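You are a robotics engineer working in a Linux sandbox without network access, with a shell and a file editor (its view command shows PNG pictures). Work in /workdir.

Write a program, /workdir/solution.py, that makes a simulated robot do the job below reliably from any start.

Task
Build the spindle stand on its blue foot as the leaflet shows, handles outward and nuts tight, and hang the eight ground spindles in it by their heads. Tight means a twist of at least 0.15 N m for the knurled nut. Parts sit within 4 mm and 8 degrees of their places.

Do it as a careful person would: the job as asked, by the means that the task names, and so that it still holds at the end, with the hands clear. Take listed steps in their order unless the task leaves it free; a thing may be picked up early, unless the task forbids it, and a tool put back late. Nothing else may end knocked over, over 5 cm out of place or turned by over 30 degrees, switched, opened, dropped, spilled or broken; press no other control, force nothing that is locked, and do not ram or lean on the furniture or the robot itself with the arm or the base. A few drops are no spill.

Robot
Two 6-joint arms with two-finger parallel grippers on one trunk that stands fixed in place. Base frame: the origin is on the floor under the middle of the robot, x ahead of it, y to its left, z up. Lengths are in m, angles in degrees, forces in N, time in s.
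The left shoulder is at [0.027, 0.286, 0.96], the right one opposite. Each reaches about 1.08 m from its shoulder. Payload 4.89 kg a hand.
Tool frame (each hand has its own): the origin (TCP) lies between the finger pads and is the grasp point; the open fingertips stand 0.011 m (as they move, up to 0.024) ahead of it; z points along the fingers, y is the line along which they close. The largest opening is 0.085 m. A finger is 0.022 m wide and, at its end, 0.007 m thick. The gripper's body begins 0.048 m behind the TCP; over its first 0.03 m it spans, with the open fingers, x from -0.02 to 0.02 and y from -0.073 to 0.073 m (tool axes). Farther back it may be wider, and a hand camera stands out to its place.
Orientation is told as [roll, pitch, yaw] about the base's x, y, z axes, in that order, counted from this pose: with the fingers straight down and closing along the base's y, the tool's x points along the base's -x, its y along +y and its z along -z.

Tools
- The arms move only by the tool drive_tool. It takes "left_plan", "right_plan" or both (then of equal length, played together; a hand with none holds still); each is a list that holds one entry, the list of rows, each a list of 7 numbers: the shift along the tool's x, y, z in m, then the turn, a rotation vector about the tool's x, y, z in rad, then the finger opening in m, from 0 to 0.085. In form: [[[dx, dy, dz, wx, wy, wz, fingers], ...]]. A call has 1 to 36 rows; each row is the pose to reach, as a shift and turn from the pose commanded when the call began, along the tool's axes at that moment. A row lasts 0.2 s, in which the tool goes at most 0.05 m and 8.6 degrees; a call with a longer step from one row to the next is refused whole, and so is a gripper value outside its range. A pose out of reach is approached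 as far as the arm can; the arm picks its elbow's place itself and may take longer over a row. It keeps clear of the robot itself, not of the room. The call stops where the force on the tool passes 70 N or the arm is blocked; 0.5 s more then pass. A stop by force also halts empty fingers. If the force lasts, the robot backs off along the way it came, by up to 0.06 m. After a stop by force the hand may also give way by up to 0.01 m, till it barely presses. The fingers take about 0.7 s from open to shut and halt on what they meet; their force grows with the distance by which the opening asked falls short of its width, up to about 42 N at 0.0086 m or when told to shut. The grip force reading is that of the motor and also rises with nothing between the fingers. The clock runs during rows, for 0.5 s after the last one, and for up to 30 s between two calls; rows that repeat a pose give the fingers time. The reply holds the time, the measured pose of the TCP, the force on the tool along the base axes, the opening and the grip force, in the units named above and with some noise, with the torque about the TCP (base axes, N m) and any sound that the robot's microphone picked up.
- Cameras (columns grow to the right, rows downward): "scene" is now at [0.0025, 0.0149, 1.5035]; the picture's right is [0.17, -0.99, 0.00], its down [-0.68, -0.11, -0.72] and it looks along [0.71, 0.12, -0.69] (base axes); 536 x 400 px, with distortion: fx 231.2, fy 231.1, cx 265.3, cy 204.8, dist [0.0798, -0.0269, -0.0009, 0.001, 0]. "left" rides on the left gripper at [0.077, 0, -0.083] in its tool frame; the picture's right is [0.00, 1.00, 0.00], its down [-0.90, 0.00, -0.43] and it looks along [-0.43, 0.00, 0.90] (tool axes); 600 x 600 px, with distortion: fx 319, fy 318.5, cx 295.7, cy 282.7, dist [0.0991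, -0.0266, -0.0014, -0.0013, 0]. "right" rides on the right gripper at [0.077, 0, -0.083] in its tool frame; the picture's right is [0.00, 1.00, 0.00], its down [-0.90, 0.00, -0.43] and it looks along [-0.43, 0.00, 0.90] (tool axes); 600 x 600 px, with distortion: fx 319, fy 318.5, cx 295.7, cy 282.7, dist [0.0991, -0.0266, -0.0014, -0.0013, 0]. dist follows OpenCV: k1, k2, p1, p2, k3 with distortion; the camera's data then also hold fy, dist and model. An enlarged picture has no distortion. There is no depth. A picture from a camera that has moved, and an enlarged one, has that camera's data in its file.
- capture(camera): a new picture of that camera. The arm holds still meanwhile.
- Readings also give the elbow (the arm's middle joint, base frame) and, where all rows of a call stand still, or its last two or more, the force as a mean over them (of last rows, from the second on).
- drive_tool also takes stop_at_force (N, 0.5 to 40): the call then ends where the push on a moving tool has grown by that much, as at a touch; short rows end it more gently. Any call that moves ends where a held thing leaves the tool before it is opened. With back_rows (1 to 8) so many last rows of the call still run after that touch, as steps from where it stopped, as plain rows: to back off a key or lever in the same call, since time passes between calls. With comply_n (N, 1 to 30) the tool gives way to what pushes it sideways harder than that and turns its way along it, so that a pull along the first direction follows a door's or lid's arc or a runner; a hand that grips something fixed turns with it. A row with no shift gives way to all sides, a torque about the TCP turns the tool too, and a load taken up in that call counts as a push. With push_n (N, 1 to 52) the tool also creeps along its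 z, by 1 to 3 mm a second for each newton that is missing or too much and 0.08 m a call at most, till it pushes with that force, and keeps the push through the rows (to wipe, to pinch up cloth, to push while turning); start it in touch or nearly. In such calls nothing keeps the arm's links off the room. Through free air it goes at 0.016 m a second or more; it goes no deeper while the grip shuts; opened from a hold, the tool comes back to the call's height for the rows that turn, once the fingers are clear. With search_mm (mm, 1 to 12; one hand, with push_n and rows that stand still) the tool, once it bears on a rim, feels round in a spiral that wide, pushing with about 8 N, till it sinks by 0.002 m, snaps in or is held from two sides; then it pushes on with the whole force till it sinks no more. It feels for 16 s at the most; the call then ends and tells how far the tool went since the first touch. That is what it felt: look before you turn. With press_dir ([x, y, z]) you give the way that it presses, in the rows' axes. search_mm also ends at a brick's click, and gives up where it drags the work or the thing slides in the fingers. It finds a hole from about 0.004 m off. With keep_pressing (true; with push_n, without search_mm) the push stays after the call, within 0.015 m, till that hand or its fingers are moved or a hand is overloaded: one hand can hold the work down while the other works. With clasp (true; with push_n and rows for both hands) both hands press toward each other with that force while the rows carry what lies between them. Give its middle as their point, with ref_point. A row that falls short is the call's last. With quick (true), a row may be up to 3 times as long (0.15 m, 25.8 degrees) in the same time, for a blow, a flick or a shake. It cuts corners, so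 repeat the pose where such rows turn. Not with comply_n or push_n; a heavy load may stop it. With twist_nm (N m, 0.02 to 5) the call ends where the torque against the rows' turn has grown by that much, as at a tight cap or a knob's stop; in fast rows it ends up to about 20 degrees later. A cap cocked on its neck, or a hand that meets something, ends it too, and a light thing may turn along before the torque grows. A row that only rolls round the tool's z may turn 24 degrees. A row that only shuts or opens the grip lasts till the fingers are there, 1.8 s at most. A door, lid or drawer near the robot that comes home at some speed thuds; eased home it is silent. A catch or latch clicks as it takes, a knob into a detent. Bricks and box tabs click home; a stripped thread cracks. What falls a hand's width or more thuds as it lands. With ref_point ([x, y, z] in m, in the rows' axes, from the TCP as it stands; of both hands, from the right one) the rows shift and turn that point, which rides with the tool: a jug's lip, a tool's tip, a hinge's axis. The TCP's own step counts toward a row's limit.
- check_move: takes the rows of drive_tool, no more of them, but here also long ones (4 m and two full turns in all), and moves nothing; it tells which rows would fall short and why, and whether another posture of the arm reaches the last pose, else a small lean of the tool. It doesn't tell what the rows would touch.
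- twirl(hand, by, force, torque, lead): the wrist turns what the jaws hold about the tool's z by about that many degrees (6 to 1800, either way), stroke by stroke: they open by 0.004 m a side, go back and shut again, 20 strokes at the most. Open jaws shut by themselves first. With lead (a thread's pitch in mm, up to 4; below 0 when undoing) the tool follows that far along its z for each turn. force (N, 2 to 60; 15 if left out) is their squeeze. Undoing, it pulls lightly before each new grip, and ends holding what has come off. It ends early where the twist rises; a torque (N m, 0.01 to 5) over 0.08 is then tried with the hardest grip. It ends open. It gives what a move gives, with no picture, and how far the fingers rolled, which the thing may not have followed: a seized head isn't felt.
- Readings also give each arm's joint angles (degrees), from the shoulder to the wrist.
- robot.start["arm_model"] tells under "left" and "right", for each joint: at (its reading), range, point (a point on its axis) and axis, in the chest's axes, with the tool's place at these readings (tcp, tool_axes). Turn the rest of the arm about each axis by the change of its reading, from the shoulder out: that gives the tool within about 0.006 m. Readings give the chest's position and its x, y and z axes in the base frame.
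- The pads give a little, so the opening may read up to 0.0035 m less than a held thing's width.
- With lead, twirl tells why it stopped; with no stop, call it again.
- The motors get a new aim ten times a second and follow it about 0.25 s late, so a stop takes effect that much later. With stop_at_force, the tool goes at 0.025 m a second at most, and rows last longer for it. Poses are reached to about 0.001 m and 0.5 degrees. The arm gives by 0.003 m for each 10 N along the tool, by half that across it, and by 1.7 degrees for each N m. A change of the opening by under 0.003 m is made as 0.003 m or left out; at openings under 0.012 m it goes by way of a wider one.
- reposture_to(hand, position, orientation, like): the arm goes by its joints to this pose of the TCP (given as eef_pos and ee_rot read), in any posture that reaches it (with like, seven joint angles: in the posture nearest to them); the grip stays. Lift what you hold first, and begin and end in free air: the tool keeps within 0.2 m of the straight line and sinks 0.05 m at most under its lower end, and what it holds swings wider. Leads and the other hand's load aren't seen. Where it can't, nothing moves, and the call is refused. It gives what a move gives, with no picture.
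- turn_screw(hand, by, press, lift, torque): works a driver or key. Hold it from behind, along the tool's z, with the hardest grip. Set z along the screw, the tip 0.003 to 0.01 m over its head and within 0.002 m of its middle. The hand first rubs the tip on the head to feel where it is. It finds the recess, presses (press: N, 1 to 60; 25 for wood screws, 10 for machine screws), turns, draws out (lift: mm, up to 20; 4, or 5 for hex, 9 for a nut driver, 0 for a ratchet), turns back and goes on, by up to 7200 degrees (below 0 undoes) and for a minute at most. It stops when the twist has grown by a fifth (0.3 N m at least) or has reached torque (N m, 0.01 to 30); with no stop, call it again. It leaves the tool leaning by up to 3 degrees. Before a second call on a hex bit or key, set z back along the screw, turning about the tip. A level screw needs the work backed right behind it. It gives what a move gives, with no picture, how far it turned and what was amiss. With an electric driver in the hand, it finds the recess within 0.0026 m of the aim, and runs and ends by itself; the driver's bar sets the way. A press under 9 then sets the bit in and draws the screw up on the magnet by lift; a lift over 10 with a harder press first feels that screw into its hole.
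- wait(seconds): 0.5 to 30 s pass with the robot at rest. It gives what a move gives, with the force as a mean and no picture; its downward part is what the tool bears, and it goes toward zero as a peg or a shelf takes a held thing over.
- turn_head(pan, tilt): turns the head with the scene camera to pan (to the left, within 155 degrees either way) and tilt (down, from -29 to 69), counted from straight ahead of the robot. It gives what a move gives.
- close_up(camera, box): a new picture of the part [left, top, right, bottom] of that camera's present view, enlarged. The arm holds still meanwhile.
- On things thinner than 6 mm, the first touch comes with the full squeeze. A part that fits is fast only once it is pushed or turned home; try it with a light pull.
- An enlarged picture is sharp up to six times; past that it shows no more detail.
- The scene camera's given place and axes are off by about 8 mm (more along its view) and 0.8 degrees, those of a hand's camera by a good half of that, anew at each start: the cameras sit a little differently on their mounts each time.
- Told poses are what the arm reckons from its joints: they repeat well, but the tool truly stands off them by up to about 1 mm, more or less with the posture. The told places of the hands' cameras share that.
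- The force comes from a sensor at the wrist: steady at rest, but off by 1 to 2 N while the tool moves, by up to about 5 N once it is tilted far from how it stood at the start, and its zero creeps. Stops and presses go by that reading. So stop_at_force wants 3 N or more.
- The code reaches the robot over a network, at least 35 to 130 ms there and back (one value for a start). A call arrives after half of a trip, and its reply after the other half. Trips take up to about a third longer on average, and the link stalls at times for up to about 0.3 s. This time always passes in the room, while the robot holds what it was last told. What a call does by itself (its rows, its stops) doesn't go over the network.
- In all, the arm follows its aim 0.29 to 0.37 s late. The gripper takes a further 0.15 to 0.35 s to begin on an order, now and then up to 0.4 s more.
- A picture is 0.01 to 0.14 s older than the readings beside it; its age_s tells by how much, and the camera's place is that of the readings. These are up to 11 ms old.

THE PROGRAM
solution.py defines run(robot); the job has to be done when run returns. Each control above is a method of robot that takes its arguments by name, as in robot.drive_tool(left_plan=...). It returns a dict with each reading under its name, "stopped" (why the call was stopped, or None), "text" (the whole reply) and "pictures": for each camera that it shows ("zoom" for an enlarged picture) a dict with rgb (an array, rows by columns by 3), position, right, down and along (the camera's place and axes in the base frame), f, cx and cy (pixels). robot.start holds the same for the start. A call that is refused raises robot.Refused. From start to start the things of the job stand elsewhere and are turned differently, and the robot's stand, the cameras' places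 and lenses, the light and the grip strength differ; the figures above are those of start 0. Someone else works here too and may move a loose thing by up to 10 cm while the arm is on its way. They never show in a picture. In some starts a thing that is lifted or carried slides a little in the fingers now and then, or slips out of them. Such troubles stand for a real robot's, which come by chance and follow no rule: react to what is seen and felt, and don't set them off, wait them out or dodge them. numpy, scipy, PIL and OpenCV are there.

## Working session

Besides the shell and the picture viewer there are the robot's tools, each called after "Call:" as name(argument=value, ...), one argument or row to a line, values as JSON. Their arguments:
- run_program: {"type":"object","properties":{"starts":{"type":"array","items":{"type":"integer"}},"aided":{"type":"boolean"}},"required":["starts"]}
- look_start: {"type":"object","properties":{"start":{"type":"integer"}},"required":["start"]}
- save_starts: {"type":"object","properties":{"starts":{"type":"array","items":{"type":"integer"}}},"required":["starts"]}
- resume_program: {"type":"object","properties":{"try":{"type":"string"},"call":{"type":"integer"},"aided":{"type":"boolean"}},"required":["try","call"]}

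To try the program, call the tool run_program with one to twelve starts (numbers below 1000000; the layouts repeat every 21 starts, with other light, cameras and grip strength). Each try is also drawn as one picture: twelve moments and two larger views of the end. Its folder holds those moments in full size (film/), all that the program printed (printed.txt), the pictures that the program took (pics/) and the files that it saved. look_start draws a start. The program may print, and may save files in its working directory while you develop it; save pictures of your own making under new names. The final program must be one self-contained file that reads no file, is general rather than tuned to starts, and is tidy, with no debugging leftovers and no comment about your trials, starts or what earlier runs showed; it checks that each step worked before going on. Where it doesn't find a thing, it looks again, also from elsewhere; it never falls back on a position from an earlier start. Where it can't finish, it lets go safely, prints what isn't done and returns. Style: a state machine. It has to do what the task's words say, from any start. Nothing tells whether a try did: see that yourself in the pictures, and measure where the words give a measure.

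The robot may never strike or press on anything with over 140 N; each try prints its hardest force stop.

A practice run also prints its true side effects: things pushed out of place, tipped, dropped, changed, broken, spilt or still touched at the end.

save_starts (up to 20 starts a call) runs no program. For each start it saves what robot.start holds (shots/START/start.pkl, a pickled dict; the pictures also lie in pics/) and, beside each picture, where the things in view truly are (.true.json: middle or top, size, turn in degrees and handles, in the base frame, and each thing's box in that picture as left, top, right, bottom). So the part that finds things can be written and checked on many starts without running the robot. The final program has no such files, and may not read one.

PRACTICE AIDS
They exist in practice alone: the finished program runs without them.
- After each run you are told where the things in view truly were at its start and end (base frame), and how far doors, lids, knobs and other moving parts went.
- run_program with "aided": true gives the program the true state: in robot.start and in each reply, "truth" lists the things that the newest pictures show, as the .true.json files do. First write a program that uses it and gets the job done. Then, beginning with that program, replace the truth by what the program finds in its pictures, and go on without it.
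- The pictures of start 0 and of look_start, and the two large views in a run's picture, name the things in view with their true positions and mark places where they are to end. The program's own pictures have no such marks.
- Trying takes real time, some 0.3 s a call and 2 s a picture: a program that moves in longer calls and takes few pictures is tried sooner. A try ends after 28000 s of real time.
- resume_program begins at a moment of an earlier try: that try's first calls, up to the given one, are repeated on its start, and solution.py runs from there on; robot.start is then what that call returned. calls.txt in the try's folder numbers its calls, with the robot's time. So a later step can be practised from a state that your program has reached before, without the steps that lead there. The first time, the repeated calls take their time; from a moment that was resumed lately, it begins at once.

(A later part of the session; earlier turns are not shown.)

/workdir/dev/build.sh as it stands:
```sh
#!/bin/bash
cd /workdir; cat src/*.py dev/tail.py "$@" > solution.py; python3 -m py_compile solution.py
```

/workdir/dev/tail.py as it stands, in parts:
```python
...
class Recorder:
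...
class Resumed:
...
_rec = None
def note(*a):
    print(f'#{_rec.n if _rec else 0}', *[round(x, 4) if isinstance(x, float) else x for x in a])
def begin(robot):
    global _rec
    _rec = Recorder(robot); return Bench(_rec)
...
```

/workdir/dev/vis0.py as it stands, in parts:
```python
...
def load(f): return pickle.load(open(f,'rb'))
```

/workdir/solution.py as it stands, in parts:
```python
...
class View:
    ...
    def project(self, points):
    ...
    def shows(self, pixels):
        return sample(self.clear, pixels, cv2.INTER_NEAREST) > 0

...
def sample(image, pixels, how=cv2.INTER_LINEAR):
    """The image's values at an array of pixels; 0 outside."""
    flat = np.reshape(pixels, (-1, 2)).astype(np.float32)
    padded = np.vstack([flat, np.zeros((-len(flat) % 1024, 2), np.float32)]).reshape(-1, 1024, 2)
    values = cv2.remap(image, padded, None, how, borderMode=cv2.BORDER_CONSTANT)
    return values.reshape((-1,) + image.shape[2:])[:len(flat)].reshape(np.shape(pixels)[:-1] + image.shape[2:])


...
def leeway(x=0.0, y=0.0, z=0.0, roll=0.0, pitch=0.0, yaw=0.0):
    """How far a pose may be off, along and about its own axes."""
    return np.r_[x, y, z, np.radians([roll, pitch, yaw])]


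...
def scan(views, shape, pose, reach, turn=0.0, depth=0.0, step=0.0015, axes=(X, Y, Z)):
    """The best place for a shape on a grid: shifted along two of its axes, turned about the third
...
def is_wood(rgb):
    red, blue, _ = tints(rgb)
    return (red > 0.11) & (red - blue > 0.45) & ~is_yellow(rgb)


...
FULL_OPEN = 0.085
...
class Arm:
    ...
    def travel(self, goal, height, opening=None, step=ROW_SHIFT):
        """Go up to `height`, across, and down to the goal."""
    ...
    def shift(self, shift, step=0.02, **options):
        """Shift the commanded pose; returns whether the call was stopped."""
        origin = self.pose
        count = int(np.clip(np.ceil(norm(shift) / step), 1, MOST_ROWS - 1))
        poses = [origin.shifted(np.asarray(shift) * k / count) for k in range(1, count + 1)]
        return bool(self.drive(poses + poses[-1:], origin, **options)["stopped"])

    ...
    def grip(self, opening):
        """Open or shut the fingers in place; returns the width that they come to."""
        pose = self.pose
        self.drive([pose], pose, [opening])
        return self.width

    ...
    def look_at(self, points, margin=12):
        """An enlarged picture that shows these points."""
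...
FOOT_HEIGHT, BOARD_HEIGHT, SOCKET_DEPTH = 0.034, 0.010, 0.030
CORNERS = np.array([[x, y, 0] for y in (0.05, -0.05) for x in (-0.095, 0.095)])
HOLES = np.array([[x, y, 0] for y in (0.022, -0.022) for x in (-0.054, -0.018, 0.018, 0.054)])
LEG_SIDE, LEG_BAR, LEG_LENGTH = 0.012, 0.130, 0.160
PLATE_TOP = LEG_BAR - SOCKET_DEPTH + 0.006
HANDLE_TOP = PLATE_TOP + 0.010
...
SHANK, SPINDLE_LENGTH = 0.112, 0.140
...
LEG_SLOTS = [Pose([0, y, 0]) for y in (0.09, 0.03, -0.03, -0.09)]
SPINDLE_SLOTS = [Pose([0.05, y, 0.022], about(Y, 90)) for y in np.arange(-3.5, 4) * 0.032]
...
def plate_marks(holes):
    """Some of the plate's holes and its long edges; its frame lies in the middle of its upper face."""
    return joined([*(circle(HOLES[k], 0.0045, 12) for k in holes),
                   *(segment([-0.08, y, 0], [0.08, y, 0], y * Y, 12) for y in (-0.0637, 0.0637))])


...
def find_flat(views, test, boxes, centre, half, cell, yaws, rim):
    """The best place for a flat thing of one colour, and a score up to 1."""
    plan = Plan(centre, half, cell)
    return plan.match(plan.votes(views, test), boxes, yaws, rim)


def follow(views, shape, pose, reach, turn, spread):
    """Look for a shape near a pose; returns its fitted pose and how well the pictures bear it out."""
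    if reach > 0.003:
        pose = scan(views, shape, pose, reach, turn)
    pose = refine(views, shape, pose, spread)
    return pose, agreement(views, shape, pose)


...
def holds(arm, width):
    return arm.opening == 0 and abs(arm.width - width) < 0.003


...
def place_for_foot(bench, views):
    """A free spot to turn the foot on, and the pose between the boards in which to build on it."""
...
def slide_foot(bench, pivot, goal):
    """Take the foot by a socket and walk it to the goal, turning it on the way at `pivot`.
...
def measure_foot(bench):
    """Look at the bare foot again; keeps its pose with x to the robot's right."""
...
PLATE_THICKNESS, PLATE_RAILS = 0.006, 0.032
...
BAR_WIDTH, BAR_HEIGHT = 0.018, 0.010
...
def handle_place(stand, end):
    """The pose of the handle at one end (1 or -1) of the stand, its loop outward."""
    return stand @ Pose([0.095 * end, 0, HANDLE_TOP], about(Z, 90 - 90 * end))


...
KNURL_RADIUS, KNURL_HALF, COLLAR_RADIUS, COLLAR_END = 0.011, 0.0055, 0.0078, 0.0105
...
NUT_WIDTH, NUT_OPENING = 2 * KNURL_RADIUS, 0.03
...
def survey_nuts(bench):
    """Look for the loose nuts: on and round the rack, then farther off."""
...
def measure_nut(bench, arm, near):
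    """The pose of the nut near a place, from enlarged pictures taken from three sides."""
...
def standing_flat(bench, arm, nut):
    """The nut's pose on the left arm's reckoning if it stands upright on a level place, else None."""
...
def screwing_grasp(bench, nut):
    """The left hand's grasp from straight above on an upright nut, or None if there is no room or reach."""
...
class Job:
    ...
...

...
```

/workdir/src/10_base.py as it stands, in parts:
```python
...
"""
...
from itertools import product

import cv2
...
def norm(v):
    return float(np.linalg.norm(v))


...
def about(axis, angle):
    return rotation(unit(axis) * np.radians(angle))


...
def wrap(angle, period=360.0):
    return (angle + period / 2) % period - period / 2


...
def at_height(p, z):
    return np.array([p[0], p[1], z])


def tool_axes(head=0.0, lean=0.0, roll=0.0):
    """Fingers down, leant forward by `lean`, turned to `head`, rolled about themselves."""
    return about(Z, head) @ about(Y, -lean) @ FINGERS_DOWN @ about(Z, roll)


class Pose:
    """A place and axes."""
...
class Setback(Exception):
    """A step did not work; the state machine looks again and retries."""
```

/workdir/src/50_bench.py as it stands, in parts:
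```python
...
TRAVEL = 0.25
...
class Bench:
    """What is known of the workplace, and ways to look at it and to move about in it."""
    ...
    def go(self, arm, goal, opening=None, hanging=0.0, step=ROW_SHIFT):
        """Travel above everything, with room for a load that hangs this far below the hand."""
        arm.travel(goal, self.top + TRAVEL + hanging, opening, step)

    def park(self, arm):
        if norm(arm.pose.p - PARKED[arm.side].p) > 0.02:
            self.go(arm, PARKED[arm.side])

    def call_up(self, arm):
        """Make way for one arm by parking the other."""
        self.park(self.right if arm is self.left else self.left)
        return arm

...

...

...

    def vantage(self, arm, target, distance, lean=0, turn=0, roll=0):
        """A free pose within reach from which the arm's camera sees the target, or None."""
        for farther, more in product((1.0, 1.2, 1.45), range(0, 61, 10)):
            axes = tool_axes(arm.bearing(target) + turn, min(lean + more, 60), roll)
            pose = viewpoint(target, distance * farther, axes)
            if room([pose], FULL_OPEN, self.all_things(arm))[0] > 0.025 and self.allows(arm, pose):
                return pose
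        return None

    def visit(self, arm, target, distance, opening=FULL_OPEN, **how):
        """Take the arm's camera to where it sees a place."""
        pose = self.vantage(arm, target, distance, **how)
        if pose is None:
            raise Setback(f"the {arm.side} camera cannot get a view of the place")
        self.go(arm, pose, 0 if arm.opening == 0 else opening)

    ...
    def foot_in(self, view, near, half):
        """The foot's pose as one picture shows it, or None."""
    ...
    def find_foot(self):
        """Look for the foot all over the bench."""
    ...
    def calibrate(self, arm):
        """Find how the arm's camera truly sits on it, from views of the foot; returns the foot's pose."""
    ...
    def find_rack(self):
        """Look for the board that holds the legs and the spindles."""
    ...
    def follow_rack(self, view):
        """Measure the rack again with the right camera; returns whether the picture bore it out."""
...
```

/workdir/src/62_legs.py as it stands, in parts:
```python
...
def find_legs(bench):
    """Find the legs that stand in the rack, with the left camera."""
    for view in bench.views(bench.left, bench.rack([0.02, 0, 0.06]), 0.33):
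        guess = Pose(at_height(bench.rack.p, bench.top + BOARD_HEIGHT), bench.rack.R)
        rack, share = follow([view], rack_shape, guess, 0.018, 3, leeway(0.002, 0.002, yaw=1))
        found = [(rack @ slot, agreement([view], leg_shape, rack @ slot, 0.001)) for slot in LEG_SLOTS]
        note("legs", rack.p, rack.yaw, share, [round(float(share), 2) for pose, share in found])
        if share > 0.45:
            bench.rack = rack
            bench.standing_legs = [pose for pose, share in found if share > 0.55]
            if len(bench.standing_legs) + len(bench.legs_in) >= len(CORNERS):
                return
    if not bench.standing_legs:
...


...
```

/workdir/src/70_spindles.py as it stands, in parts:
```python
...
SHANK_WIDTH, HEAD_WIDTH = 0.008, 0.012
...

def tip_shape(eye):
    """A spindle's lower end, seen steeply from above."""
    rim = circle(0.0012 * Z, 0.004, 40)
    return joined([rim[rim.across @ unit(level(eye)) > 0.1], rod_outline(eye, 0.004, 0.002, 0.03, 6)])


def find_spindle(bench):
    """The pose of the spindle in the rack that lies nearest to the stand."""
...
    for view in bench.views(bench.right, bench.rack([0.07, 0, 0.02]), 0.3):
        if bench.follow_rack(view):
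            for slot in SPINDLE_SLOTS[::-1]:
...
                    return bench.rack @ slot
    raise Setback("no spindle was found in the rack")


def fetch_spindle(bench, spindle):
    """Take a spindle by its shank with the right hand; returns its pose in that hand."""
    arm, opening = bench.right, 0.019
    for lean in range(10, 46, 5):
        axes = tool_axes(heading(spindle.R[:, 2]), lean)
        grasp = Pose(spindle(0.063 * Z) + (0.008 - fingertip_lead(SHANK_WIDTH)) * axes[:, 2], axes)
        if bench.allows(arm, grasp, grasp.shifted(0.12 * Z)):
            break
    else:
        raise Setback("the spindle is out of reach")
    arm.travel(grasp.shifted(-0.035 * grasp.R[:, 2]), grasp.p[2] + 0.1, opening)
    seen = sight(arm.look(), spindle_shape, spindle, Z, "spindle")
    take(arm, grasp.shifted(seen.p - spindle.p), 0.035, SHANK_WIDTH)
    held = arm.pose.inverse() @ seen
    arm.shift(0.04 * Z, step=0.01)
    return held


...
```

```bash
cd /workdir && python3 - <<'EOF'
p='src/70_spindles.py'; s=open(p).read()
old=s[s.index("def find_spindle"):s.index("def fetch_spindle")]
new='''def find_spindle(bench):
    """The pose of the spindle in the rack that lies nearest to the stand."""
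    axis = np.linspace(0.01, 0.13, 25)[:, None] * Z
    for view in bench.views(bench.right, bench.rack([0.07, 0, 0.02]), 0.3):
        if bench.follow_rack(view):
            for slot in SPINDLE_SLOTS[::-1]:
                pixels = view.project((bench.rack @ slot)(axis))
                if (view.shows(pixels) & ~is_wood(sample(view.image, pixels))).mean() > 0.7:
                    return bench.rack @ slot
    raise Setback("no spindle was found in the rack")


'''
s=s.replace(old,new)
old=s[s.index("def head_shape"):s.index("def tip_shape")]
s=s.replace(old,"")
open(p,'w').write(s)
EOF
cat > src/80_review.py <<'EOF'


# ---------------------------------------------------------------- looking over the stand

HANDLE_ENDS = (1, -1)


def stand_in(bench, view):
    """The stand's pose as a picture shows it, by its plate or by its foot; or None."""
    middle = bench.stand(PLATE_TOP * Z)
    plate, score = find_flat([view], is_yellow, [(0.0, 0.0, 0.085, 0.064)], middle, 0.2, 0.004, np.arange(-180, 0, 3), 0.012)
    if score > 0.5:
        plate = scan([view], lambda eye: plate_marks(range(len(HOLES))), plate, 0.027, 3)
        plate, share = follow([view], lambda eye: plate_marks(range(len(HOLES))), plate, 0, 0, leeway(0.002, 0.002, yaw=1))
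        note("stand by yellow", score, plate.p, plate.yaw, share)
        if share > 0.3:
            return plate @ Pose(-PLATE_TOP * Z)
    foot = None if bench.plate_on else bench.foot_in(view, bench.stand.p, 0.3)
    return foot and Pose(at_height(foot.p, bench.stand.p[2]), about(Z, foot.yaw))


def locate_stand(bench, arm):
    """Find the stand again, wherever it has got to; returns a picture of it."""
    for view in bench.views(arm, bench.stand(0.06 * Z), 0.33):
        stand = stand_in(bench, view)
        if stand is not None:
            bench.stand = Pose(stand.p, about(Z, bench.stand.yaw + wrap(stand.yaw - bench.stand.yaw, 180)))
            return view
    raise Setback("the stand was not found")


def sits(views, shape, place, spread=leeway(0.0005, 0.0005, 0.002)):
    """Whether the pictures show a part in its place."""
    pose, share = follow(views, shape, place, 0, 0, spread)
    note("  sits", shape.__name__, (pose.p - place.p) * 1e3, share)
    return share > 0.5 and norm(pose.p - place.p) < 0.0035


def review_stand(bench, arm):
    """Take stock of the parts that are in their places."""
    view = locate_stand(bench, arm)
    plate = bench.stand @ Pose(PLATE_TOP * Z)
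    if not bench.handles_on:
        bench.plate_on = sits([view], plate_shape, plate)
    if not bench.plate_on:
        views = [view, bench.view(arm, bench.stand(0.06 * Z), 0.3, lean=40)]
        bench.legs_in = [k for k, corner in enumerate(CORNERS)
                         if sits(views, leg_shape, bench.stand @ Pose(corner - SOCKET_DEPTH * Z))]
        return
    bench.legs_in, bench.handles_on, bench.spindles_in = list(range(len(CORNERS))), [], []
    for end in HANDLE_ENDS:
        bench.visit(arm, plate([0.06 * end, 0, 0]), 0.22)
        view = arm.look_at(plate([[x * end, y, 0.01] for x in (0, 0.135) for y in (-0.065, 0.065)]))
        here = follow([view], lambda eye: plate_marks(range(len(HOLES))), plate, 0.005, 0, leeway(0.002, 0.002))[0]
        here = here @ Pose(-PLATE_TOP * Z)
        if sits([view], handle_shape, handle_place(here, end)):
            bench.handles_on.append(end)
        for k in np.nonzero(CORNERS[:, 0] * end > 0)[0]:
            if not sits([view], nut_shape, here @ Pose(CORNERS[k] + (HANDLE_TOP + COLLAR_END) * Z)) and k in bench.nuts_on:
                bench.nuts_on.remove(k)
        bench.spindles_in += [k for k in np.nonzero(HOLES[:, 0] * end > 0)[0]
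                              if sits([view], head_face, here @ Pose(HOLES[k] + (PLATE_TOP - SHANK) * Z))]
    note("review", bench.legs_in, bench.plate_on, bench.handles_on, bench.nuts_on, bench.spindles_in)
EOF
cat > src/90_job.py <<'EOF'


# ---------------------------------------------------------------- the state machine

MOST_SETBACKS = 5


class State(Enum):
    SURVEY = auto()
    PLACE_FOOT = auto()
    CALIBRATE_RIGHT = auto()
    FETCH_LEG = auto()
    SEAT_LEG = auto()
    FETCH_PLATE = auto()
    SEAT_PLATE = auto()
    FETCH_HANDLE = auto()
    SEAT_HANDLE = auto()
    FIND_NUT = auto()
    TURN_NUT = auto()
    FETCH_NUT = auto()
    SCREW_NUT = auto()
    FETCH_SPINDLE = auto()
    PASS_SPINDLE = auto()
    HANG_SPINDLE = auto()
    RECOVER = auto()
    INSPECT = auto()
    GIVE_UP = auto()
    FINISH = auto()
    END = auto()


# The states that begin with a part in a hand: which hand, and how wide the part is there.
CARRYING = {State.SEAT_LEG: ("left", LEG_SIDE), State.SEAT_PLATE: ("left", PLATE_THICKNESS),
            State.SEAT_HANDLE: ("left", BAR_WIDTH), State.SCREW_NUT: ("left", NUT_WIDTH),
            State.PASS_SPINDLE: ("right", SHANK_WIDTH), State.HANG_SPINDLE: ("left", HEAD_WIDTH)}


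def first_missing(places, filled):
    return next(place for place in places if place not in filled)


class Job:
    """Each state is a method that does one step, checks it, and returns the next state."""

    def __init__(self, bench):
        self.bench = bench
        self.state = self.failed = State.SURVEY
        self.setbacks = 0
        self.most_done = 0
        self.foot_placed = self.right_calibrated = False
        self.held = self.nut = self.nut_near = None

    def run(self):
        while self.state is not State.END:
            checkpoint(self)
            try:
                self.state = getattr(self, self.state.name.lower())()
            except Setback as setback:
                print(f"{self.state.name}: {setback}")
                self.state = self.after_setback()

    def after_setback(self):
        if self.state in (State.GIVE_UP, State.FINISH):
            return State.END
        if self.state is not State.RECOVER:
            self.failed = self.state
        self.setbacks += 1
        return State.RECOVER if self.setbacks <= MOST_SETBACKS else State.GIVE_UP

    def left_to_do(self):
        """The steps in the leaflet's order, each with its first state and how many parts it still lacks."""
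        bench = self.bench
        return [(State.PLACE_FOOT, "foot", int(not self.foot_placed)),
                (State.FETCH_LEG, "leg", len(CORNERS) - len(bench.legs_in)),
                (State.FETCH_PLATE, "plate", int(not bench.plate_on)),
                (State.FETCH_HANDLE, "handle", len(HANDLE_ENDS) - len(bench.handles_on)),
                (State.FIND_NUT, "nut", len(CORNERS) - len(bench.nuts_on)),
                (State.FETCH_SPINDLE, "spindle", len(HOLES) - len(bench.spindles_in))]

    def next_step(self):
        steps = [(state, count) for state, _, count in self.left_to_do() if count]
        lacking = sum(count for _, count in steps)
        if lacking < self.least_lacking:
            self.least_lacking, self.setbacks = lacking, 0
        if self.foot_placed and not self.right_calibrated:
            return State.CALIBRATE_RIGHT
        return steps[0][0] if steps else State.INSPECT

    # -- getting ready

    def survey(self):
        bench = self.bench
        bench.call_up(bench.left)
        bench.find_foot()
        bench.stand = bench.calibrate(bench.left)
        bench.call_up(bench.right)
        bench.find_rack()
        bench.standing_legs = [bench.rack @ slot for slot in LEG_SLOTS]
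        return self.next_step()

    def place_foot(self):
        bench = self.bench
        bench.call_up(bench.left)
        measure_foot(bench)
        pivot, goal = place_for_foot(bench, [bench.view(bench.left, bench.stand(-FOOT_HEIGHT * Z) - 0.03 * X, 0.45)])
        for _ in range(4):
            if norm(bench.stand.p - goal.p) < 0.012 and abs(wrap(bench.stand.yaw - goal.yaw)) < 6:
                self.foot_placed = True
                return self.next_step()
            slide_foot(bench, pivot, goal)
            measure_foot(bench)
        raise Setback("the foot would not go to its place")

    def calibrate_right(self):
        self.bench.calibrate(self.bench.call_up(self.bench.right))
        self.right_calibrated = True
        return self.next_step()

    # -- the leaflet's steps

    def fetch_leg(self):
        bench = self.bench
        bench.call_up(bench.left)
        find_legs(bench)
        self.held = fetch_leg(bench)
        return State.SEAT_LEG

    def seat_leg(self):
        corner = first_missing(range(len(CORNERS)), self.bench.legs_in)
        seat_leg(self.bench, self.held, corner)
        self.bench.legs_in.append(corner)
        return self.next_step()

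    def fetch_plate(self):
        self.bench.call_up(self.bench.left)
        self.held = fetch_plate(self.bench)
        return State.SEAT_PLATE

    def seat_plate(self):
        seat_plate(self.bench, self.held)
        self.bench.plate_on = True
        return self.next_step()

    def fetch_handle(self):
        self.bench.call_up(self.bench.left)
        self.held = fetch_handle(self.bench)
        return State.SEAT_HANDLE

    def seat_handle(self):
        end = first_missing(HANDLE_ENDS, self.bench.handles_on)
        seat_handle(self.bench, self.held, end)
        self.bench.handles_on.append(end)
        return self.next_step()

    def find_nut(self):
        bench = self.bench
        if self.nut_near is None:
            survey_nuts(bench)
            bench.loose_nuts.sort(key=lambda nut: nut.p[1])
            self.nut_near = bench.loose_nuts.pop().p
        near, self.nut_near = self.nut_near, None
        self.nut = measure_nut(bench, bench.call_up(bench.right), near)
        upright = standing_flat(bench, bench.right, self.nut)
        if upright is None or screwing_grasp(bench, upright) is None:
            return State.TURN_NUT
        self.nut = upright
        return State.FETCH_NUT

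    def turn_nut(self):
        self.turnings += 1
        if self.turnings > 4:
            self.turnings = 0
            raise Setback("the nut would not stand upright")
        self.nut_near = turn_nut(self.bench, self.bench.right, self.nut)
        return State.FIND_NUT

    def fetch_nut(self):
        self.turnings = 0
        self.bench.call_up(self.bench.left)
        self.held = fetch_nut(self.bench, self.nut)
        return State.SCREW_NUT

    def screw_nut(self):
        corner = first_missing(range(len(CORNERS)), self.bench.nuts_on)
        screw_nut(self.bench, self.held, corner)
        self.bench.nuts_on.append(corner)
        return self.next_step()

    def fetch_spindle(self):
        bench = self.bench
        bench.go(bench.left, Pose(bench.stand([-0.02, -0.05, 0.3]), tool_axes()))
        self.held = fetch_spindle(bench, find_spindle(bench))
        return State.PASS_SPINDLE

    def pass_spindle(self):
        self.held = pass_spindle(self.bench, self.held)
        return State.HANG_SPINDLE

    def hang_spindle(self):
        hole = first_missing(range(len(HOLES)), self.bench.spindles_in)
        hang_spindle(self.bench, self.held, hole)
        self.bench.spindles_in.append(hole)
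        return self.next_step()

    # -- checks, setbacks and the end

    def inspect(self):
        """Look the finished stand over."""
        review_stand(self.bench, self.bench.call_up(self.bench.left))
        if self.next_step() is not State.INSPECT:
            raise Setback("a part is not in its place")
        return State.FINISH

    def recover(self):
        """Get the hands clear, look at the stand again, and go on from what is found."""
        bench = self.bench
        side, width = CARRYING.get(self.failed, (None, 0.0))
        carrier = getattr(bench, side) if side and holds(getattr(bench, side), width) else None
        for arm in (bench.left, bench.right):
            bench.clear(arm, keep_hold=arm is carrier)
        if self.failed is State.SURVEY:
            return State.SURVEY
        if not self.right_calibrated:
            bench.call_up(bench.left)
            measure_foot(bench)
            return State.PLACE_FOOT
        if carrier is None:
            review_stand(bench, bench.call_up(bench.left))
            return self.next_step()
        if carrier is bench.left:
            bench.stand_aside(carrier)
            locate_stand(bench, bench.right)
            bench.park(bench.right)
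        return self.failed

    def give_up(self):
        print("Not done:", ", ".join(f"{count} x {name}" for _, name, count in self.left_to_do() if count) or "the last check")
        for arm in (self.bench.left, self.bench.right):
            self.bench.put_down(arm)
        return State.FINISH

    def finish(self):
        for arm in (self.bench.left, self.bench.right):
            self.bench.clear(arm)
            self.bench.park(arm)
        return State.END


def run(robot):
    Job(Bench(robot)).run()
EOF
python3 - <<'EOF'
p='/workdir/src/90_job.py'; s=open(p).read()
s=s.replace('''        self.setbacks = 0
        self.most_done = 0
''','''        self.setbacks = self.turnings = 0
        self.least_lacking = np.inf
''')
open(p,'w').write(s)
p='/workdir/src/10_base.py'; s=open(p).read()
s=s.replace("from itertools import product\n","from enum import Enum, auto\nfrom itertools import product\n")
open(p,'w').write(s)
p='/workdir/src/50_bench.py'; s=open(p).read()
s=s.replace('''    def vantage(self''','''    def clear(self, arm, keep_hold=False):
        """Let go, unless told to keep hold, and rise straight up out of the work."""
        if arm.opening == 0 and not keep_hold:
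            arm.grip(min(arm.width + 0.012, FULL_OPEN))
        if arm.pose.R[2, 2] > -0.6 and not keep_hold:
            arm.shift(-0.04 * arm.pose.R[:, 2], stop_at_force=15)
        rise = self.top + TRAVEL - arm.pose.p[2]
        if rise > 0.01:
            arm.shift(rise * Z, stop_at_force=20)

    def stand_aside(self, arm):
        """Take a part in the left hand up and out of the other hand's view of the stand."""
        here = arm.pose
        aside = Pose([min(here.p[0], 0.62), self.stand.p[1] + 0.28, self.top + TRAVEL + 0.1], here.R)
        arm.travel(aside, aside.p[2], step=0.03)

    def put_down(self, arm):
        """Lower what the hand still holds onto the bench beside the stand, and let go."""
        if arm.opening == 0 and arm.width > 0.003:
            self.clear(arm, keep_hold=True)
            side = 1 if arm is self.left else -1
            spot = self.stand.p + [0.02, 0.27, 0] if arm is self.left else self.rack([0, -0.22, 0])
            arm.travel(Pose(at_height(spot, self.top + TRAVEL), arm.pose.R), self.top + TRAVEL + 0.1)
            arm.shift(-TRAVEL * Z, stop_at_force=6)
            arm.grip(arm.width + 0.015)

    def vantage(self''',1).replace("            side = 1 if arm is self.left else -1\n","")
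open(p,'w').write(s)
p='/workdir/src/62_legs.py'; s=open(p).read()
s=s.replace('''            if len(bench.standing_legs) + len(bench.legs_in) >= len(CORNERS):
                return
''','''            if len(bench.standing_legs) + len(bench.legs_in) >= len(CORNERS):
                return
    if not bench.standing_legs:
        raise Setback("no leg was found")
''')
open(p,'w').write(s)
EOF
cat >> dev/tail.py <<'EOF'
def _enc(v): return ('P', v.p, v.R) if isinstance(v, Pose) else ('S', v.name) if isinstance(v, State) else [_enc(x) for x in v] if isinstance(v, list) else v
def _dec(v):
    if isinstance(v, tuple) and len(v) and isinstance(v[0], str): return Pose(v[1], v[2]) if v[0] == 'P' else State[v[1]]
    return [_dec(x) for x in v] if isinstance(v, list) else v
_t0 = _time.time()
def checkpoint(job):
    b = job.bench
    d = dict(job={k: _enc(v) for k, v in vars(job).items() if k != 'bench'},
             bench={k: _enc(v) for k, v in vars(b).items() if k not in ('link', 'left', 'right')},
             arms=[(a.mount, a.gains, a.opening, a.top) for a in (b.left, b.right)])
    with open('states.pkl', 'ab') as f: pickle.dump((_rec.n, d), f)
    print(f"== #{_rec.n} {job.state.name} t={b.link.readings['clock']:.0f} real={_time.time()-_t0:.0f} cpu={_time.process_time():.0f}", flush=True)
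def states(folder):
    out = []
    with open(f'/workdir/runs/{folder}/states.pkl', 'rb') as f:
        while True:
            try: out.append(pickle.load(f))
            except EOFError: return out
def load_state(job, folder, n):
    d = [d for k, d in states(folder) if k <= n][-1]; b = job.bench
    for k, v in d['job'].items(): setattr(job, k, _dec(v))
    for k, v in d['bench'].items(): setattr(b, k, _dec(v))
    for a, s in zip((b.left, b.right), d['arms']): a.mount, a.gains, a.opening, a.top = s
def resume_job(robot, folder, n):
    global _rec
    r = Resumed(robot, folder); _rec = Recorder(r); _rec.n = n; b = Bench(_rec); b.link.readings.update(r.now)
    job = Job(b); load_state(job, folder, n); return job
EOF
cat > dev/all.py <<'EOF'
def run(robot):
    Job(begin(robot)).run()
EOF
dev/build.sh dev/all.py; python3 -m pyflakes solution.py 2>/dev/null | head
```

```text
(no output)
```

Call:
run_program(
  starts=[0,2],
  aided=true,
)

```text
start 0: the program ran to its end; ended at 1905 s after 681 calls; force stops 0; side effects: none; picture: runs/019_start0/film.png
truly, at the start (base frame, m): stand foot middle [0.812, 0.118, 0.757], turned -110.0 degrees; hole plate middle [0.883, 0.45, 0.775], turned -84.0 degrees; lifting handle middle [0.703, 0.542, 0.754], turned -136.0 degrees; lifting handle middle [0.737, 0.363, 0.754], turned -84.0 degrees; stand leg middle [0.77, -0.094, 0.83], turned -89.0 degrees; stand leg middle [0.772, -0.154, 0.83], turned -89.0 degrees; stand leg middle [0.773, -0.214, 0.83], turned -89.0 degrees; stand leg middle [0.775, -0.274, 0.83], turned -89.0 degrees; ground spindle middle [0.89, -0.069, 0.772], turned -89.0 degrees; ground spindle middle [0.89, -0.101, 0.772], turned -89.0 degrees; ground spindle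 middle [0.891, -0.133, 0.772], turned -89.0 degrees; ground spindle middle [0.892, -0.165, 0.772], turned -89.0 degrees; ground spindle middle [0.893, -0.197, 0.772], turned -89.0 degrees; ground spindle middle [0.893, -0.229, 0.772], turned -89.0 degrees; ground spindle middle [0.894, -0.261, 0.772], turned -89.0 degrees; ground spindle middle [0.895, -0.293, 0.772], turned -89.0 degrees
truly, at the end (base frame, m): stand foot middle [0.741, 0.125, 0.757], turned -90.0 degrees; hole plate middle [0.741, 0.124, 0.877], turned -90.0 degrees; lifting handle middle [0.74, 0.235, 0.884], turned 90.0 degrees; lifting handle middle [0.742, 0.013, 0.884], turned -90.0 degrees; stand leg middle [0.791, 0.03, 0.824], turned 0.0 degrees; stand leg middle [0.69, 0.22, 0.824], turned -1.0 degrees; stand leg middle [0.691, 0.03, 0.824], turned -91.0 degrees; ground spindle middle [0.763, 0.179, 0.836], turned 6.0 degrees; ground spindle middle [0.763, 0.142, 0.836], turned 7.0 degrees; ground spindle middle [0.764, 0.106, 0.836], turned 2.0 degrees; ground spindle middle [0.764, 0.07, 0.836], turned 1.0 degrees; ground spindle middle [0.719, 0.178, 0.836], turned 1.0 degrees; ground spindle middle [0.719, 0.142, 0.836], turned 2.0 degrees; ground spindle middle [0.719, 0.107, 0.836], turned 2.0 degrees; ground spindle middle [0.767, 0.415, 0.82], turned 0.0 degrees; knurled nut middle [0.79, 0.219, 0.897], turned 158.0 degrees
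.1249 0.8789] -89.8326 0.2
#624 stand by yellow 0.7148 [0.7404 0.1246 0.8789] -89.8432 0.4333
== #625 HANG_SPINDLE t=1800 real=2676 cpu=41
#627 stand by plate [ 0.5936 -1.8573  0.    ] 0.8814 0.4884
#628 spindle in hand [ 0.7    -1.7048  4.1379] 0.8919 tip [  1.2312  -1.943  144.1367] [ -1.1141  -1.4432 144.1464] 1.0
#630 down False [ 0.2621  0.3289 -8.9608] [-0.1 -0.7 -0.5]
#631 hung [  -1.6926    0.4184 -107.8568] [-0.8 -0.5  0.5]
#634 spindle seated [ 0.3514  0.563  -1.0537] 0.975
== #634 FETCH_SPINDLE t=1814 real=2714 cpu=41
#637 rack by block [-0.0651 -0.1428  0.    ] -0.0029 0.7396
#639 spindle close [3.6006 0.0115 0.    ] 0.7778
== #643 PASS_SPINDLE t=1830 real=2730 cpu=41
#647 offered [-1.2819  0.8224 -0.5131] 0.925
#650 both [0.3 1.2 0.8] [ 0.5 -2.5  0.1]
== #652 HANG_SPINDLE t=1846 real=2747 cpu=41
   [653 drive_tool] left hand out of reach, approached as far as the arm can: row 7 (row 7: joint 3 at its end (1 is at the shoulder); short by 0.006 m and 3.0 degrees)
HANG_SPINDLE: the left arm fell short of its goal
== #653 RECOVER t=1848 real=2750 cpu=41
   [656 drive_tool] left hand out of reach, approached as far as the arm can: row 1 (row 1: joint 3 at its end (1 is at the shoulder); short by 0.019 m and 0.0 degrees)
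RECOVER: the left arm fell short of its goal
== #656 RECOVER t=1852 real=2755 cpu=41
   [658 drive_tool] left hand out of reach, approached as far as the arm can: row 1 (row 1: joint 3 at its end (1 is at the shoulder); short by 0.01 m and 0.0 degrees)
RECOVER: the left arm fell short of its goal
== #658 RECOVER t=1856 real=2759 cpu=41
   [660 drive_tool] left hand out of reach, approached as far as the arm can: row 1 (row 1: joint 3 at its end (1 is at the shoulder); short by 0.006 m and 0.0 degrees)
RECOVER: the left arm fell short of its goal
== #660 RECOVER t=1859 real=2762 cpu=41
#664 stand by yellow 0.7649 [0.7501 0.1326 0.8789] -89.102 0.25
#666 stand by yellow 0.7009 [0.7485 0.1448 0.8789] -87.9849 0.2917
#668 stand by yellow 0.6544 [0.7641 0.13   0.8789] -91.0346 0.2583
RECOVER: the stand was not found
== #668 RECOVER t=1876 real=2781 cpu=42
#671 stand by yellow 0.7485 [0.7487 0.1301 0.8789] -87.2657 0.2583
#673 stand by yellow 0.7105 [0.7481 0.1453 0.8789] -90.2142 0.3417
== #674 HANG_SPINDLE t=1885 real=2793 cpu=43
#676 stand by plate [-6.2983  5.9493  0.    ] -0.8932 0.25
HANG_SPINDLE: the stand is no longer where it was
== #676 GIVE_UP t=1888 real=2797 cpu=43
Not done: 1 x spindle
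== #679 FINISH t=1898 real=2809 cpu=43

start 2: the program ran to its end; ended at 1226 s after 372 calls; force stops 6, the hardest at 623 N; side effects: pressed on cream bench with the arm or base; picture: runs/019_start2/film.png
truly, at the start (base frame, m): stand foot middle [0.805, 0.167, 0.757], turned 117.0 degrees; hole plate middle [0.881, 0.471, 0.775], turned -90.0 degrees; lifting handle middle [0.695, 0.621, 0.753], turned 175.0 degrees; lifting handle middle [0.726, 0.401, 0.754], turned -90.0 degrees; stand leg middle [0.794, -0.057, 0.83], turned -93.0 degrees; stand leg middle [0.792, -0.116, 0.83], turned -93.0 degrees; stand leg middle [0.789, -0.176, 0.83], turned -93.0 degrees; stand leg middle [0.786, -0.236, 0.83], turned -93.0 degrees; ground spindle middle [0.915, -0.04, 0.772], turned -93.0 degrees; ground spindle middle [0.914, -0.072, 0.772], turned -93.0 degrees; ground spindle middle [0.912, -0.104, 0.772], turned -93.0 degrees; ground spindle middle [0.911, -0.136, 0.772], turned -93.0 degrees; ground spindle middle [0.909, -0.168, 0.772], turned -93.0 degrees; ground spindle middle [0.908, -0.2, 0.772], turned -93.0 degrees; ground spindle middle [0.906, -0.232, 0.772], turned -93.0 degrees; ground spindle middle [0.905, -0.264, 0.772], turned -93.0 degrees
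truly, at the end (base frame, m): stand foot middle [0.86, 0.185, 0.757], turned 132.0 degrees; hole plate middle [0.861, 0.184, 0.877], turned -48.0 degrees; lifting handle middle [0.787, 0.267, 0.885], turned 131.0 degrees; lifting handle middle [0.934, 0.102, 0.885], turned -48.0 degrees; stand leg middle [0.834, 0.289, 0.824], turned 40.0 degrees; stand leg middle [0.961, 0.147, 0.824], turned 40.0 degrees; stand leg middle [0.76, 0.223, 0.824], turned 40.0 degrees; stand leg middle [0.886, 0.081, 0.824], turned -49.0 degrees; ground spindle middle [1.097, -0.212, 0.772], turned -90.0 degrees; ground spindle middle [1.091, -0.244, 0.772], turned -90.0 degrees; ground spindle middle [1.093, -0.276, 0.772], turned -90.0 degrees; ground spindle middle [1.087, -0.308, 0.772], turned -90.0 degrees; ground spindle middle [1.088, -0.34, 0.772], turned -90.0 degrees; ground spindle middle [1.088, -0.372, 0.772], turned -90.0 degrees; ground spindle middle [1.09, -0.404, 0.772], turned -90.0 degrees; ground spindle middle [1.084, -0.436, 0.772], turned -90.0 degrees
 its end (1 is at the shoulder); short by 0.009 m and 8.0 degrees) | hardest press of base, trunk or arm so far: 951 N | stops so far: 8, the hardest at 623 N
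FIND_NUT: the right arm fell short of its goal
== #358 RECOVER t=1198 real=1905 cpu=33
   [359 drive_tool] hardest press of base, trunk or arm so far: 951 N | stops so far: 8, the hardest at 623 N
   [360 drive_tool] hardest press of base, trunk or arm so far: 951 N | stops so far: 8, the hardest at 623 N
#361 stand by yellow 0.8466 [0.8604 0.1828 0.879 ] -48.2845 0.825
   [362 drive_tool] hardest press of base, trunk or arm so far: 951 N | stops so far: 8, the hardest at 623 N
#363   sits handle_shape [-0.0171  0.0084 -0.6759] 0.65
#363   sits nut_shape [-0.2166  0.067  -1.5448] 0.9737
#363   sits nut_shape [0.149  0.0154 0.7753] 0.2237
#363   sits head_face [0. 0. 0.] 0.0
#363   sits head_face [0. 0. 0.] 0.0
#363   sits head_face [-0.0333  0.0175 -0.1129] 0.05
#363   sits head_face [ 0.0127 -0.0124  0.1061] 0.0
   [364 drive_tool] hardest press of base, trunk or arm so far: 951 N | stops so far: 8, the hardest at 623 N
#365   sits handle_shape [-0.4728 -0.1133 -0.2506] 0.6125
#365   sits nut_shape [-0.4977  0.3767 -0.9142] 0.9211
#365   sits nut_shape [-0.2434  0.3605 -1.1562] 1.0
#365   sits head_face [-0.0162 -0.0076 -0.0887] 0.0
#365   sits head_face [0. 0. 0.] 0.0
#365   sits head_face [ 0.026  -0.0383  0.158 ] 0.025
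#365   sits head_face [0. 0. 0.] 0.0
#365 review [0, 1, 2, 3] True [1, -1] [0, 1, 2] []
== #365 FIND_NUT t=1209 real=1915 cpu=33
   [366 drive_tool] hardest press of base, trunk or arm so far: 951 N | stops so far: 8, the hardest at 623 N
   [367 drive_tool] hardest press of base, trunk or arm so far: 951 N | stops so far: 8, the hardest at 623 N
#368 rack by block [  9.9606 -12.4513   0.    ] 2.148 0.0104
#368 nuts [array([ 0.9001, -0.2182,  0.757 ])]
   [369 drive_tool] hardest press of base, trunk or arm so far: 951 N | stops so far: 8, the hardest at 623 N
   [371 drive_tool] right hand out of reach, approached as far as the arm can: row 12 (row 12: joint 3 at its end (1 is at the shoulder); short by 0.009 m and 8.0 degrees) | hardest press of base, trunk or arm so far: 951 N | stops so far: 8, the hardest at 623 N
FIND_NUT: the right arm fell short of its goal
== #371 GIVE_UP t=1223 real=1927 cpu=33
Not done: 1 x nut, 8 x spindle
== #371 FINISH t=1223 real=1927 cpu=33
   [372 drive_tool] hardest press of base, trunk or arm so far: 951 N | stops so far: 8, the hardest at 623 N
```

```bash
cd /workdir && grep -v "nut guess" runs/019_start2/printed.txt | cut -c1-260 | awk '/#3[4-9][0-9]/{exit} {print}' | grep -v "^   \[.*\] hardest"
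```

```text
== #0 SURVEY t=0 real=0 cpu=0
#15 calibrated left 6 [-2.11   -5.153   2.5106] [-0.0997 -0.6088 -0.0741] [0.8046 0.1652 0.773 ] -62.629 0.0003
#18 rack [ 0.7846 -0.1468  0.749 ] -4.0 0.6767
== #18 PLACE_FOOT t=42 real=46 cpu=7
#29 slid 0.024 [ 0.07  0.2  -0.14]
== #33 CALIBRATE_RIGHT t=76 real=82 cpu=9
#46 calibrated right 6 [-0.2939  1.0391 -3.5048] [-0.2789  0.299  -0.1897] [0.7458 0.1617 0.773 ] -90.4148 0.0004
== #46 FETCH_LEG t=109 real=116 cpu=15
#49 legs [ 0.7893 -0.1477  0.749 ] -2.5861 0.571 [0.89, 0.91, 0.96, 0.96]
#51 leg [ 0.8775 -0.0084  0.    ] 0.7963
== #55 SEAT_LEG t=130 real=138 cpu=16
#57 hover [ 0.2768 -0.4535  0.    ] 0.9688 leg moved [ 0.4585 -1.6751  0.0143] 0.0921 0.7556
#62 down True [-0.1147 -0.493   0.0358] [ 0.1 -1.5 -0.1]
#63 touch [-1.0464 -0.8147 -0.0016] 0.6562 1.0
#69 down False [ 1.0859  0.4844 -8.9925] [ 0.2 -1.6 -0.8]
#70 home [  1.2827   0.2816 -29.964 ] [ 0.  -0.9  0.4]
#73 seated [-0.0054  0.0606  0.447 ] 0.1189 0.8889
== #73 FETCH_LEG t=155 real=173 cpu=17
#75 legs [ 0.7896 -0.1478  0.749 ] -2.5985 0.5463 [0.44, 0.94, 0.98, 0.94]
#77 leg [ 0.4838 -0.0136  0.    ] 0.7778
== #81 SEAT_LEG t=171 real=190 cpu=18
#83 hover [ 0.0952 -0.3562  0.    ] 0.9531 leg moved [ 0.0956 -0.9269  0.2159] 0.1726 0.1087
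#86 down True [-0.3234 -0.0981  0.1142] [ 0.  -1.5  0.2]
#87 touch [-0.4381 -1.184  -0.0018] 0.6562 1.0
#92 down True [ 1.1608  0.2153 -1.8751] [-0.5 -1.3 -1.4]
#93 touch [ 0.0174 -0.1525 -0.0052] 0.625 1.0
   [94 drive_tool] the left tool went since the first touch: [-0.0009, 0.0005, 0.0]
#95 home [ -0.5567  -0.673  -28.1279] [ 0.3 -1.5 -0.5]
#98 seated [ 0.0113 -0.201   0.3558] 0.3142 0.7963
== #98 FETCH_LEG t=210 real=252 cpu=18
#100 legs [ 0.7894 -0.1476  0.749 ] -2.6336 0.5262 [0.46, 0.46, 0.98, 0.96]
#102 leg [0.4479 0.1012 0.    ] 0.8148
== #106 SEAT_LEG t=225 real=270 cpu=19
#108 hover [-0.4118 -0.6305  0.    ] 0.9219 leg moved [ 0.0301 -0.9077 -0.6383] 0.1981 0.7021
#110 down True [-0.0183  0.1379 -0.5217] [ 0.2 -1.7  0.8]
#111 touch [-0.4152 -0.7129 -0.0016] 0.75 1.0
   [112 drive_tool] the left tool went since the first touch: [0.0014, 0.001, -0.03] | stopped in row 2 (left hand): it sank and bears again, or is held from two sides; the commanded pose is now the measured one
#113 home [  1.2518   0.3867 -29.9854] [ 0.3 -1.5  0.4]
#116 seated [-0.0108  0.0783  0.2354] 0.0549 0.9259
== #116 FETCH_LEG t=243 real=298 cpu=19
#118 legs [ 0.7893 -0.1472  0.749 ] -2.8548 0.4599 [0.37, 0.46, 0.44, 0.96]
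#120 leg [-0.0475 -0.8181  0.    ] 0.8704
== #127 SEAT_LEG t=262 real=319 cpu=21
#129 hover [-1.0648 -0.7053  0.    ] 0.9844 leg moved [ 0.7638 -1.6629  0.5074] 0.2356 0.9792
#134 down True [-0.4269  0.3783 -1.083 ] [ 0.3 -1.7 -1. ]
#135 touch [ 0.0324  0.3458 -0.0017] 0.6094 1.0
   [136 drive_tool] the left tool went since the first touch: [-0.0006, 0.0005, -0.0001]
#137 home [  0.8177   0.2211 -28.2621] [ 0.3 -1.7 -0.1]
#140 seated [-0.0014  0.0636  0.467 ] 0.0302 0.7778
== #140 FETCH_PLATE t=296 real=374 cpu=21
#142 plate 0.8986 [0.8809 0.4697 0.7772] -89.9907 0.0442 0.7614
#144 plate close [0.8815 0.4696 0.7772] -90.0513 0.9396
#146 pinched 0.022 0.0265 [-3.2 -1.7  8.2] [ 0.14 -1.24  0.11]
#147 tipped 0.0064 [ 0.4 -2.2  2.3] [ 0.19 -0.91  0.27]
#148 lifted 0.006 [-0.8 -2.  -4.2] [ 0.19 -0.16  0.25]
== #148 SEAT_PLATE t=314 real=397 cpu=21
#152 stand by right [0.745  0.1615 0.7726] -90.6226 0.647
#154 plate in hand [-2.3052  0.5292 -0.0255] -0.0655 0.4588 0.5682 0.0025
#156 plate in hand [0.0012 0.0052 0.0315] -0.0481 0.3913 0.5682 0.0001
#157 lowered [ -0.5328   0.087  108.3328] [-1.5 -3.1 -1.9] [ 0.05 -0.32  0.41]
#160 plate seated [0.2199 1.4275 0.4698] 0.2489 0.6932
== #161 FETCH_HANDLE t=336 real=437 cpu=22
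#164 handle [0.7252 0.4147 0.756 ] -90.0 0.8717
#168 handle [0.7252 0.4147 0.756 ] -90.0 0.8954
#168   fit [0.7252 0.4147 0.7575] -90.0875 1.5797 0.9312
#170 handle close [ 0.3138  0.2336 -0.0069] 1.0
== #175 SEAT_HANDLE t=362 real=466 cpu=23
#177 stand by plate [-0.6829  0.8221  0.    ] -0.287 0.9059
#177 handle in hand [-0.1092 -1.8962  1.1826] 0.7058 1.0
#179 lowered [ 0.2945 -0.3638 -0.1792] [-0.3 -0.2  5.3] [-0.05  0.14  0.01]
#182 handle seated [-0.2008 -0.228   0.0672] 1.4385 0.8625
== #182 FETCH_HANDLE t=374 real=484 cpu=23
#184 handle [0.7082 0.6135 0.756 ] 174.0 0.777
#188 handle [0.7082 0.6175 0.756 ] 174.0 0.788
#188   fit [0.7084 0.6181 0.7564] 174.5693 6.2216 0.8562
#190 handle close [ 0.4706 -0.1355  0.0107] 0.7179
== #196 SEAT_HANDLE t=398 real=509 cpu=24
#198 stand by plate [ 0.1589 -0.9919  0.    ] -0.0457 0.9022
#198 handle in hand [ 1.4614 -1.2328  0.2315] 1.037 0.9385
#200 lowered [-0.0047 -0.0668 -0.0117] [-0.4  0.2  1.6] [-0.02 -0.02  0.  ]
#203 handle seated [ 0.287   0.1196 -0.2041] 1.2272 0.825
== #203 FIND_NUT t=410 real=529 cpu=24
#206 rack by block [3.1847 0.3896 0.    ] 0.2405 0.6667
#206 nuts [array([ 0.7234, -0.1122,  0.757 ]), array([ 0.6814, -0.0302,  0.757 ]), array([ 0.6914, -0.1682,  0.757 ]), array([ 0.6474, -0.2542,  0.757 ])]
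#212 nut [ 0.6799 -0.0276  0.7512] [-0.8475  0.0147  0.5306] 57.9553 0.8054
== #212 TURN_NUT t=429 real=547 cpu=25
#212 plan 0.35 pick [ 0.342  -0.0059 -0.9397] 0.022 [ 0.   -0.   17.51] place lean 35 [ 0.5093  0.2638 -0.8192] [-0.046   0.06    0.0119] 2.9553 1
#214 nut close [ 0.0534 -0.172   0.0682] 1.0
#220 set down [-0.3416 -0.2517  0.6149] [-0.3 -0.9  2. ]
== #222 FIND_NUT t=453 real=594 cpu=26
#229 nut [ 0.7497 -0.0852  0.7601] [-0.0419 -0.0315  0.9986] 3.0036 0.8036
== #229 FETCH_NUT t=472 real=612 cpu=26
#233 nut close [-0.9996 -1.0875  0.    ] 0.9605
== #238 SCREW_NUT t=492 real=634 cpu=26
#240 stand by plate [-0.1581 -0.0663  0.    ] -0.0457 0.9375
#241 nut in hand [ 0.4773 -0.3054 -0.0022] 0.5862
#243 on stud [0.1254 0.1644 4.9027] [-0.3  1.1  1. ]
#246 twirled 2167.0 the twist at the wrist rose to the torque asked for [-0.486   1.0792 -1.6024]
#247 nut seated [-0.0221 -0.0311 -0.9414] 0.9474
== #248 FIND_NUT t=662 real=1007 cpu=27
#251 rack by block [-0.3046  0.2294  0.    ] -0.024 0.6771
#251 nuts [array([ 0.7245, -0.112 ,  0.757 ]), array([ 0.6905, -0.168 ,  0.757 ]), array([ 0.6485, -0.254 ,  0.757 ])]
#257 nut [ 0.7224 -0.1135  0.7596] [-0.03   -0.0341  0.999 ] 2.6055 0.766
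== #257 FETCH_NUT t=682 real=1027 cpu=27
#261 nut close [-0.5882 -1.5432  0.    ] 0.9605
== #265 SCREW_NUT t=701 real=1048 cpu=28
#267 stand by plate [ 0.5131 -0.9498  0.    ] 0.2711 0.9241
#268 nut in hand [-0.3316 -0.3977 -0.0013] 0.8276
#270 on stud [0.0116 0.2137 4.6954] [-0.1  0.7  0.6]
#273 twirled 2167.0 the twist at the wrist rose to the torque asked for [-0.3469  1.7243  0.2941]
#274 nut seated [-0.078   0.2698 -1.8336] 0.8816
== #275 FIND_NUT t=871 real=1398 cpu=28
#278 rack by block [ 0.0081 -0.1483  0.    ] 0.0995 0.6875
#278 nuts [array([ 0.6902, -0.1678,  0.757 ]), array([ 0.6482, -0.2538,  0.757 ])]
#284 nut [ 0.6886 -0.1684  0.7598] [-0.0156 -0.0277  0.9995] 1.8232 0.763
== #284 FETCH_NUT t=891 real=1417 cpu=29
#288 nut close [-0.7764 -1.2198  0.    ] 0.9605
== #293 SCREW_NUT t=911 real=1437 cpu=29
#295 stand by plate [-0.1895  0.2857  0.    ] 0.374 0.7727
#296 nut in hand [-0.3954 -0.2475 -0.0012] 0.8621
#298 on stud [0.577  0.3413 4.8987] [0.  0.3 1.2]
#301 twirled 2167.0 the twist at the wrist rose to the torque asked for [ 1.9042  1.7697 -0.3034]
#302 nut seated [ 0.0714 -0.0537  0.5813] 0.9737
== #303 FIND_NUT t=1083 real=1762 cpu=29
#306 rack by block [-0.1001 -0.1735  0.    ] 0.0115 0.7083
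#306 nuts [array([ 0.6482, -0.254 ,  0.757 ])]
#312 nut [ 0.6476 -0.2565  0.7447] [ 0.0798  0.0322 -0.9963] 175.0653 0.7983
== #312 TURN_NUT t=1102 real=1778 cpu=30
#312 plan 4.31 pick [-0.1705 -0.0347 -0.9848] 0.022 [ 0.    0.   22.51] place lean 70 [ 0.6345 -0.6931 -0.342 ] [-0.046   0.06    0.0124] 95.1027 2
#314 nut close [ 0.347  -0.5152 -0.1742] 0.9451
#321 set down [-0.4857  0.0846  1.3295] [ 0.1 -1.8  1.3]
   [323 drive_tool] right hand out of reach, approached as far as the arm can: row 3 (row 3: the arm would meet the robot's body; short by 0.007 m and 0.0 degrees)
== #323 FIND_NUT t=1133 real=1814 cpu=31
   [324 drive_tool] right hand out of reach, approached as far as the arm can: row 1 (row 1: the arm would meet the robot's body; short by 0.039 m and 0.0 degrees) | the right forearm leant on something, up to 955 N | hardest press of base, trunk or arm so far
FIND_NUT: the right arm was stopped: stopped in row 2 (right hand): the force on the tool passed its limit at 310 N (the readings are from after the stop); the commanded pose is now the measured one
== #324 RECOVER t=1136 real=1819 cpu=31
   [325 drive_tool] the right forearm leant on something, up to 149 N | hardest press of base, trunk or arm so far: 951 N | stops so far: 2, the hardest at 310 N | stopped in row 1 (right hand): the force on the tool passed its limit at 221 N (the readings are
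   [326 drive_tool] the right forearm leant on something, up to 291 N | hardest press of base, trunk or arm so far: 951 N | stops so far: 3, the hardest at 441 N | stopped in row 1 (right hand): the force on the tool passed its limit at 441 N (the readings are
   [327 drive_tool] the right forearm leant on something, up to 221 N | hardest press of base, trunk or arm so far: 951 N | stops so far: 4, the hardest at 441 N | stopped in row 1 (right hand): the arm was blocked (forearm on something outside); the commanded
RECOVER: the right arm was stopped: stopped in row 1 (right hand): the arm was blocked (forearm on something outside); the commanded pose is now the measured one
== #327 RECOVER t=1142 real=1856 cpu=31
   [328 drive_tool] the right forearm leant on something, up to 77 N | hardest press of base, trunk or arm so far: 951 N | stops so far: 5, the hardest at 623 N | stopped in row 1 (right hand): the force on the tool passed its limit at 623 N (the readings are 
   [329 drive_tool] the right forearm leant on something, up to 27 N | hardest press of base, trunk or arm so far: 951 N | stops so far: 6, the hardest at 623 N | stopped in row 1 (right hand): the force on the tool passed its limit at 354 N (the readings are 
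   [330 drive_tool] right hand out of reach, approached as far as the arm can: row 3 (row 3: joint 3, 5 at its end (1 is at the shoulder); short by 0.042 m and 2.0 degrees) | hardest press of base, trunk or arm so far: 951 N | stops so far: 7, the hardest at 6
RECOVER: the right arm was stopped: stopped in row 4 (right hand): the force on the tool passed its limit at 90 N (the readings are from after the stop); the commanded pose is now the measured one
== #330 RECOVER t=1146 real=1861 cpu=31
   [331 drive_tool] right hand out of reach, approached as far as the arm can: row 1 (row 1: joint 3, 5 at its end (1 is at the shoulder); short by 0.02 m and 0.0 degrees) | hardest press of base, trunk or arm so far: 951 N | stops so far: 7, the hardest at 62
#335 stand by yellow 0.7995 [0.8606 0.1833 0.879 ] -48.2623 0.85
#337   sits handle_shape [-0.0454  0.111  -0.6777] 0.65
#337   sits nut_shape [-0.2279  0.0033 -1.7127] 0.9079
#337   sits nut_shape [ 0.0428 -0.0728  0.7872] 0.25
#337   sits head_face [0. 0. 0.] 0.0
#337   sits head_face [0. 0. 0.] 0.0
#337   sits head_face [-0.0088 -0.0177 -0.0265] 0.05
#337   sits head_face [-0.0206  0.0078 -0.135 ] 0.05
#339   sits handle_shape [-0.4769 -0.0803 -0.1445] 0.6625
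#339   sits nut_shape [-0.44    0.3409 -0.752 ] 0.9211
#339   sits nut_shape [-0.2401  0.4873 -0.9895] 0.9737
#339   sits head_face [ 0.0189 -0.0039  0.1111] 0.025
#339   sits head_face [0. 0. 0.] 0.0
#339   sits head_face [ 0.0547 -0.0173  0.1934] 0.05
#339   sits head_face [0. 0. 0.] 0.025
#339 review [0, 1, 2, 3] True [1, -1] [0, 1, 2] []
== #339 FIND_NUT t=1159 real=1873 cpu=32
```

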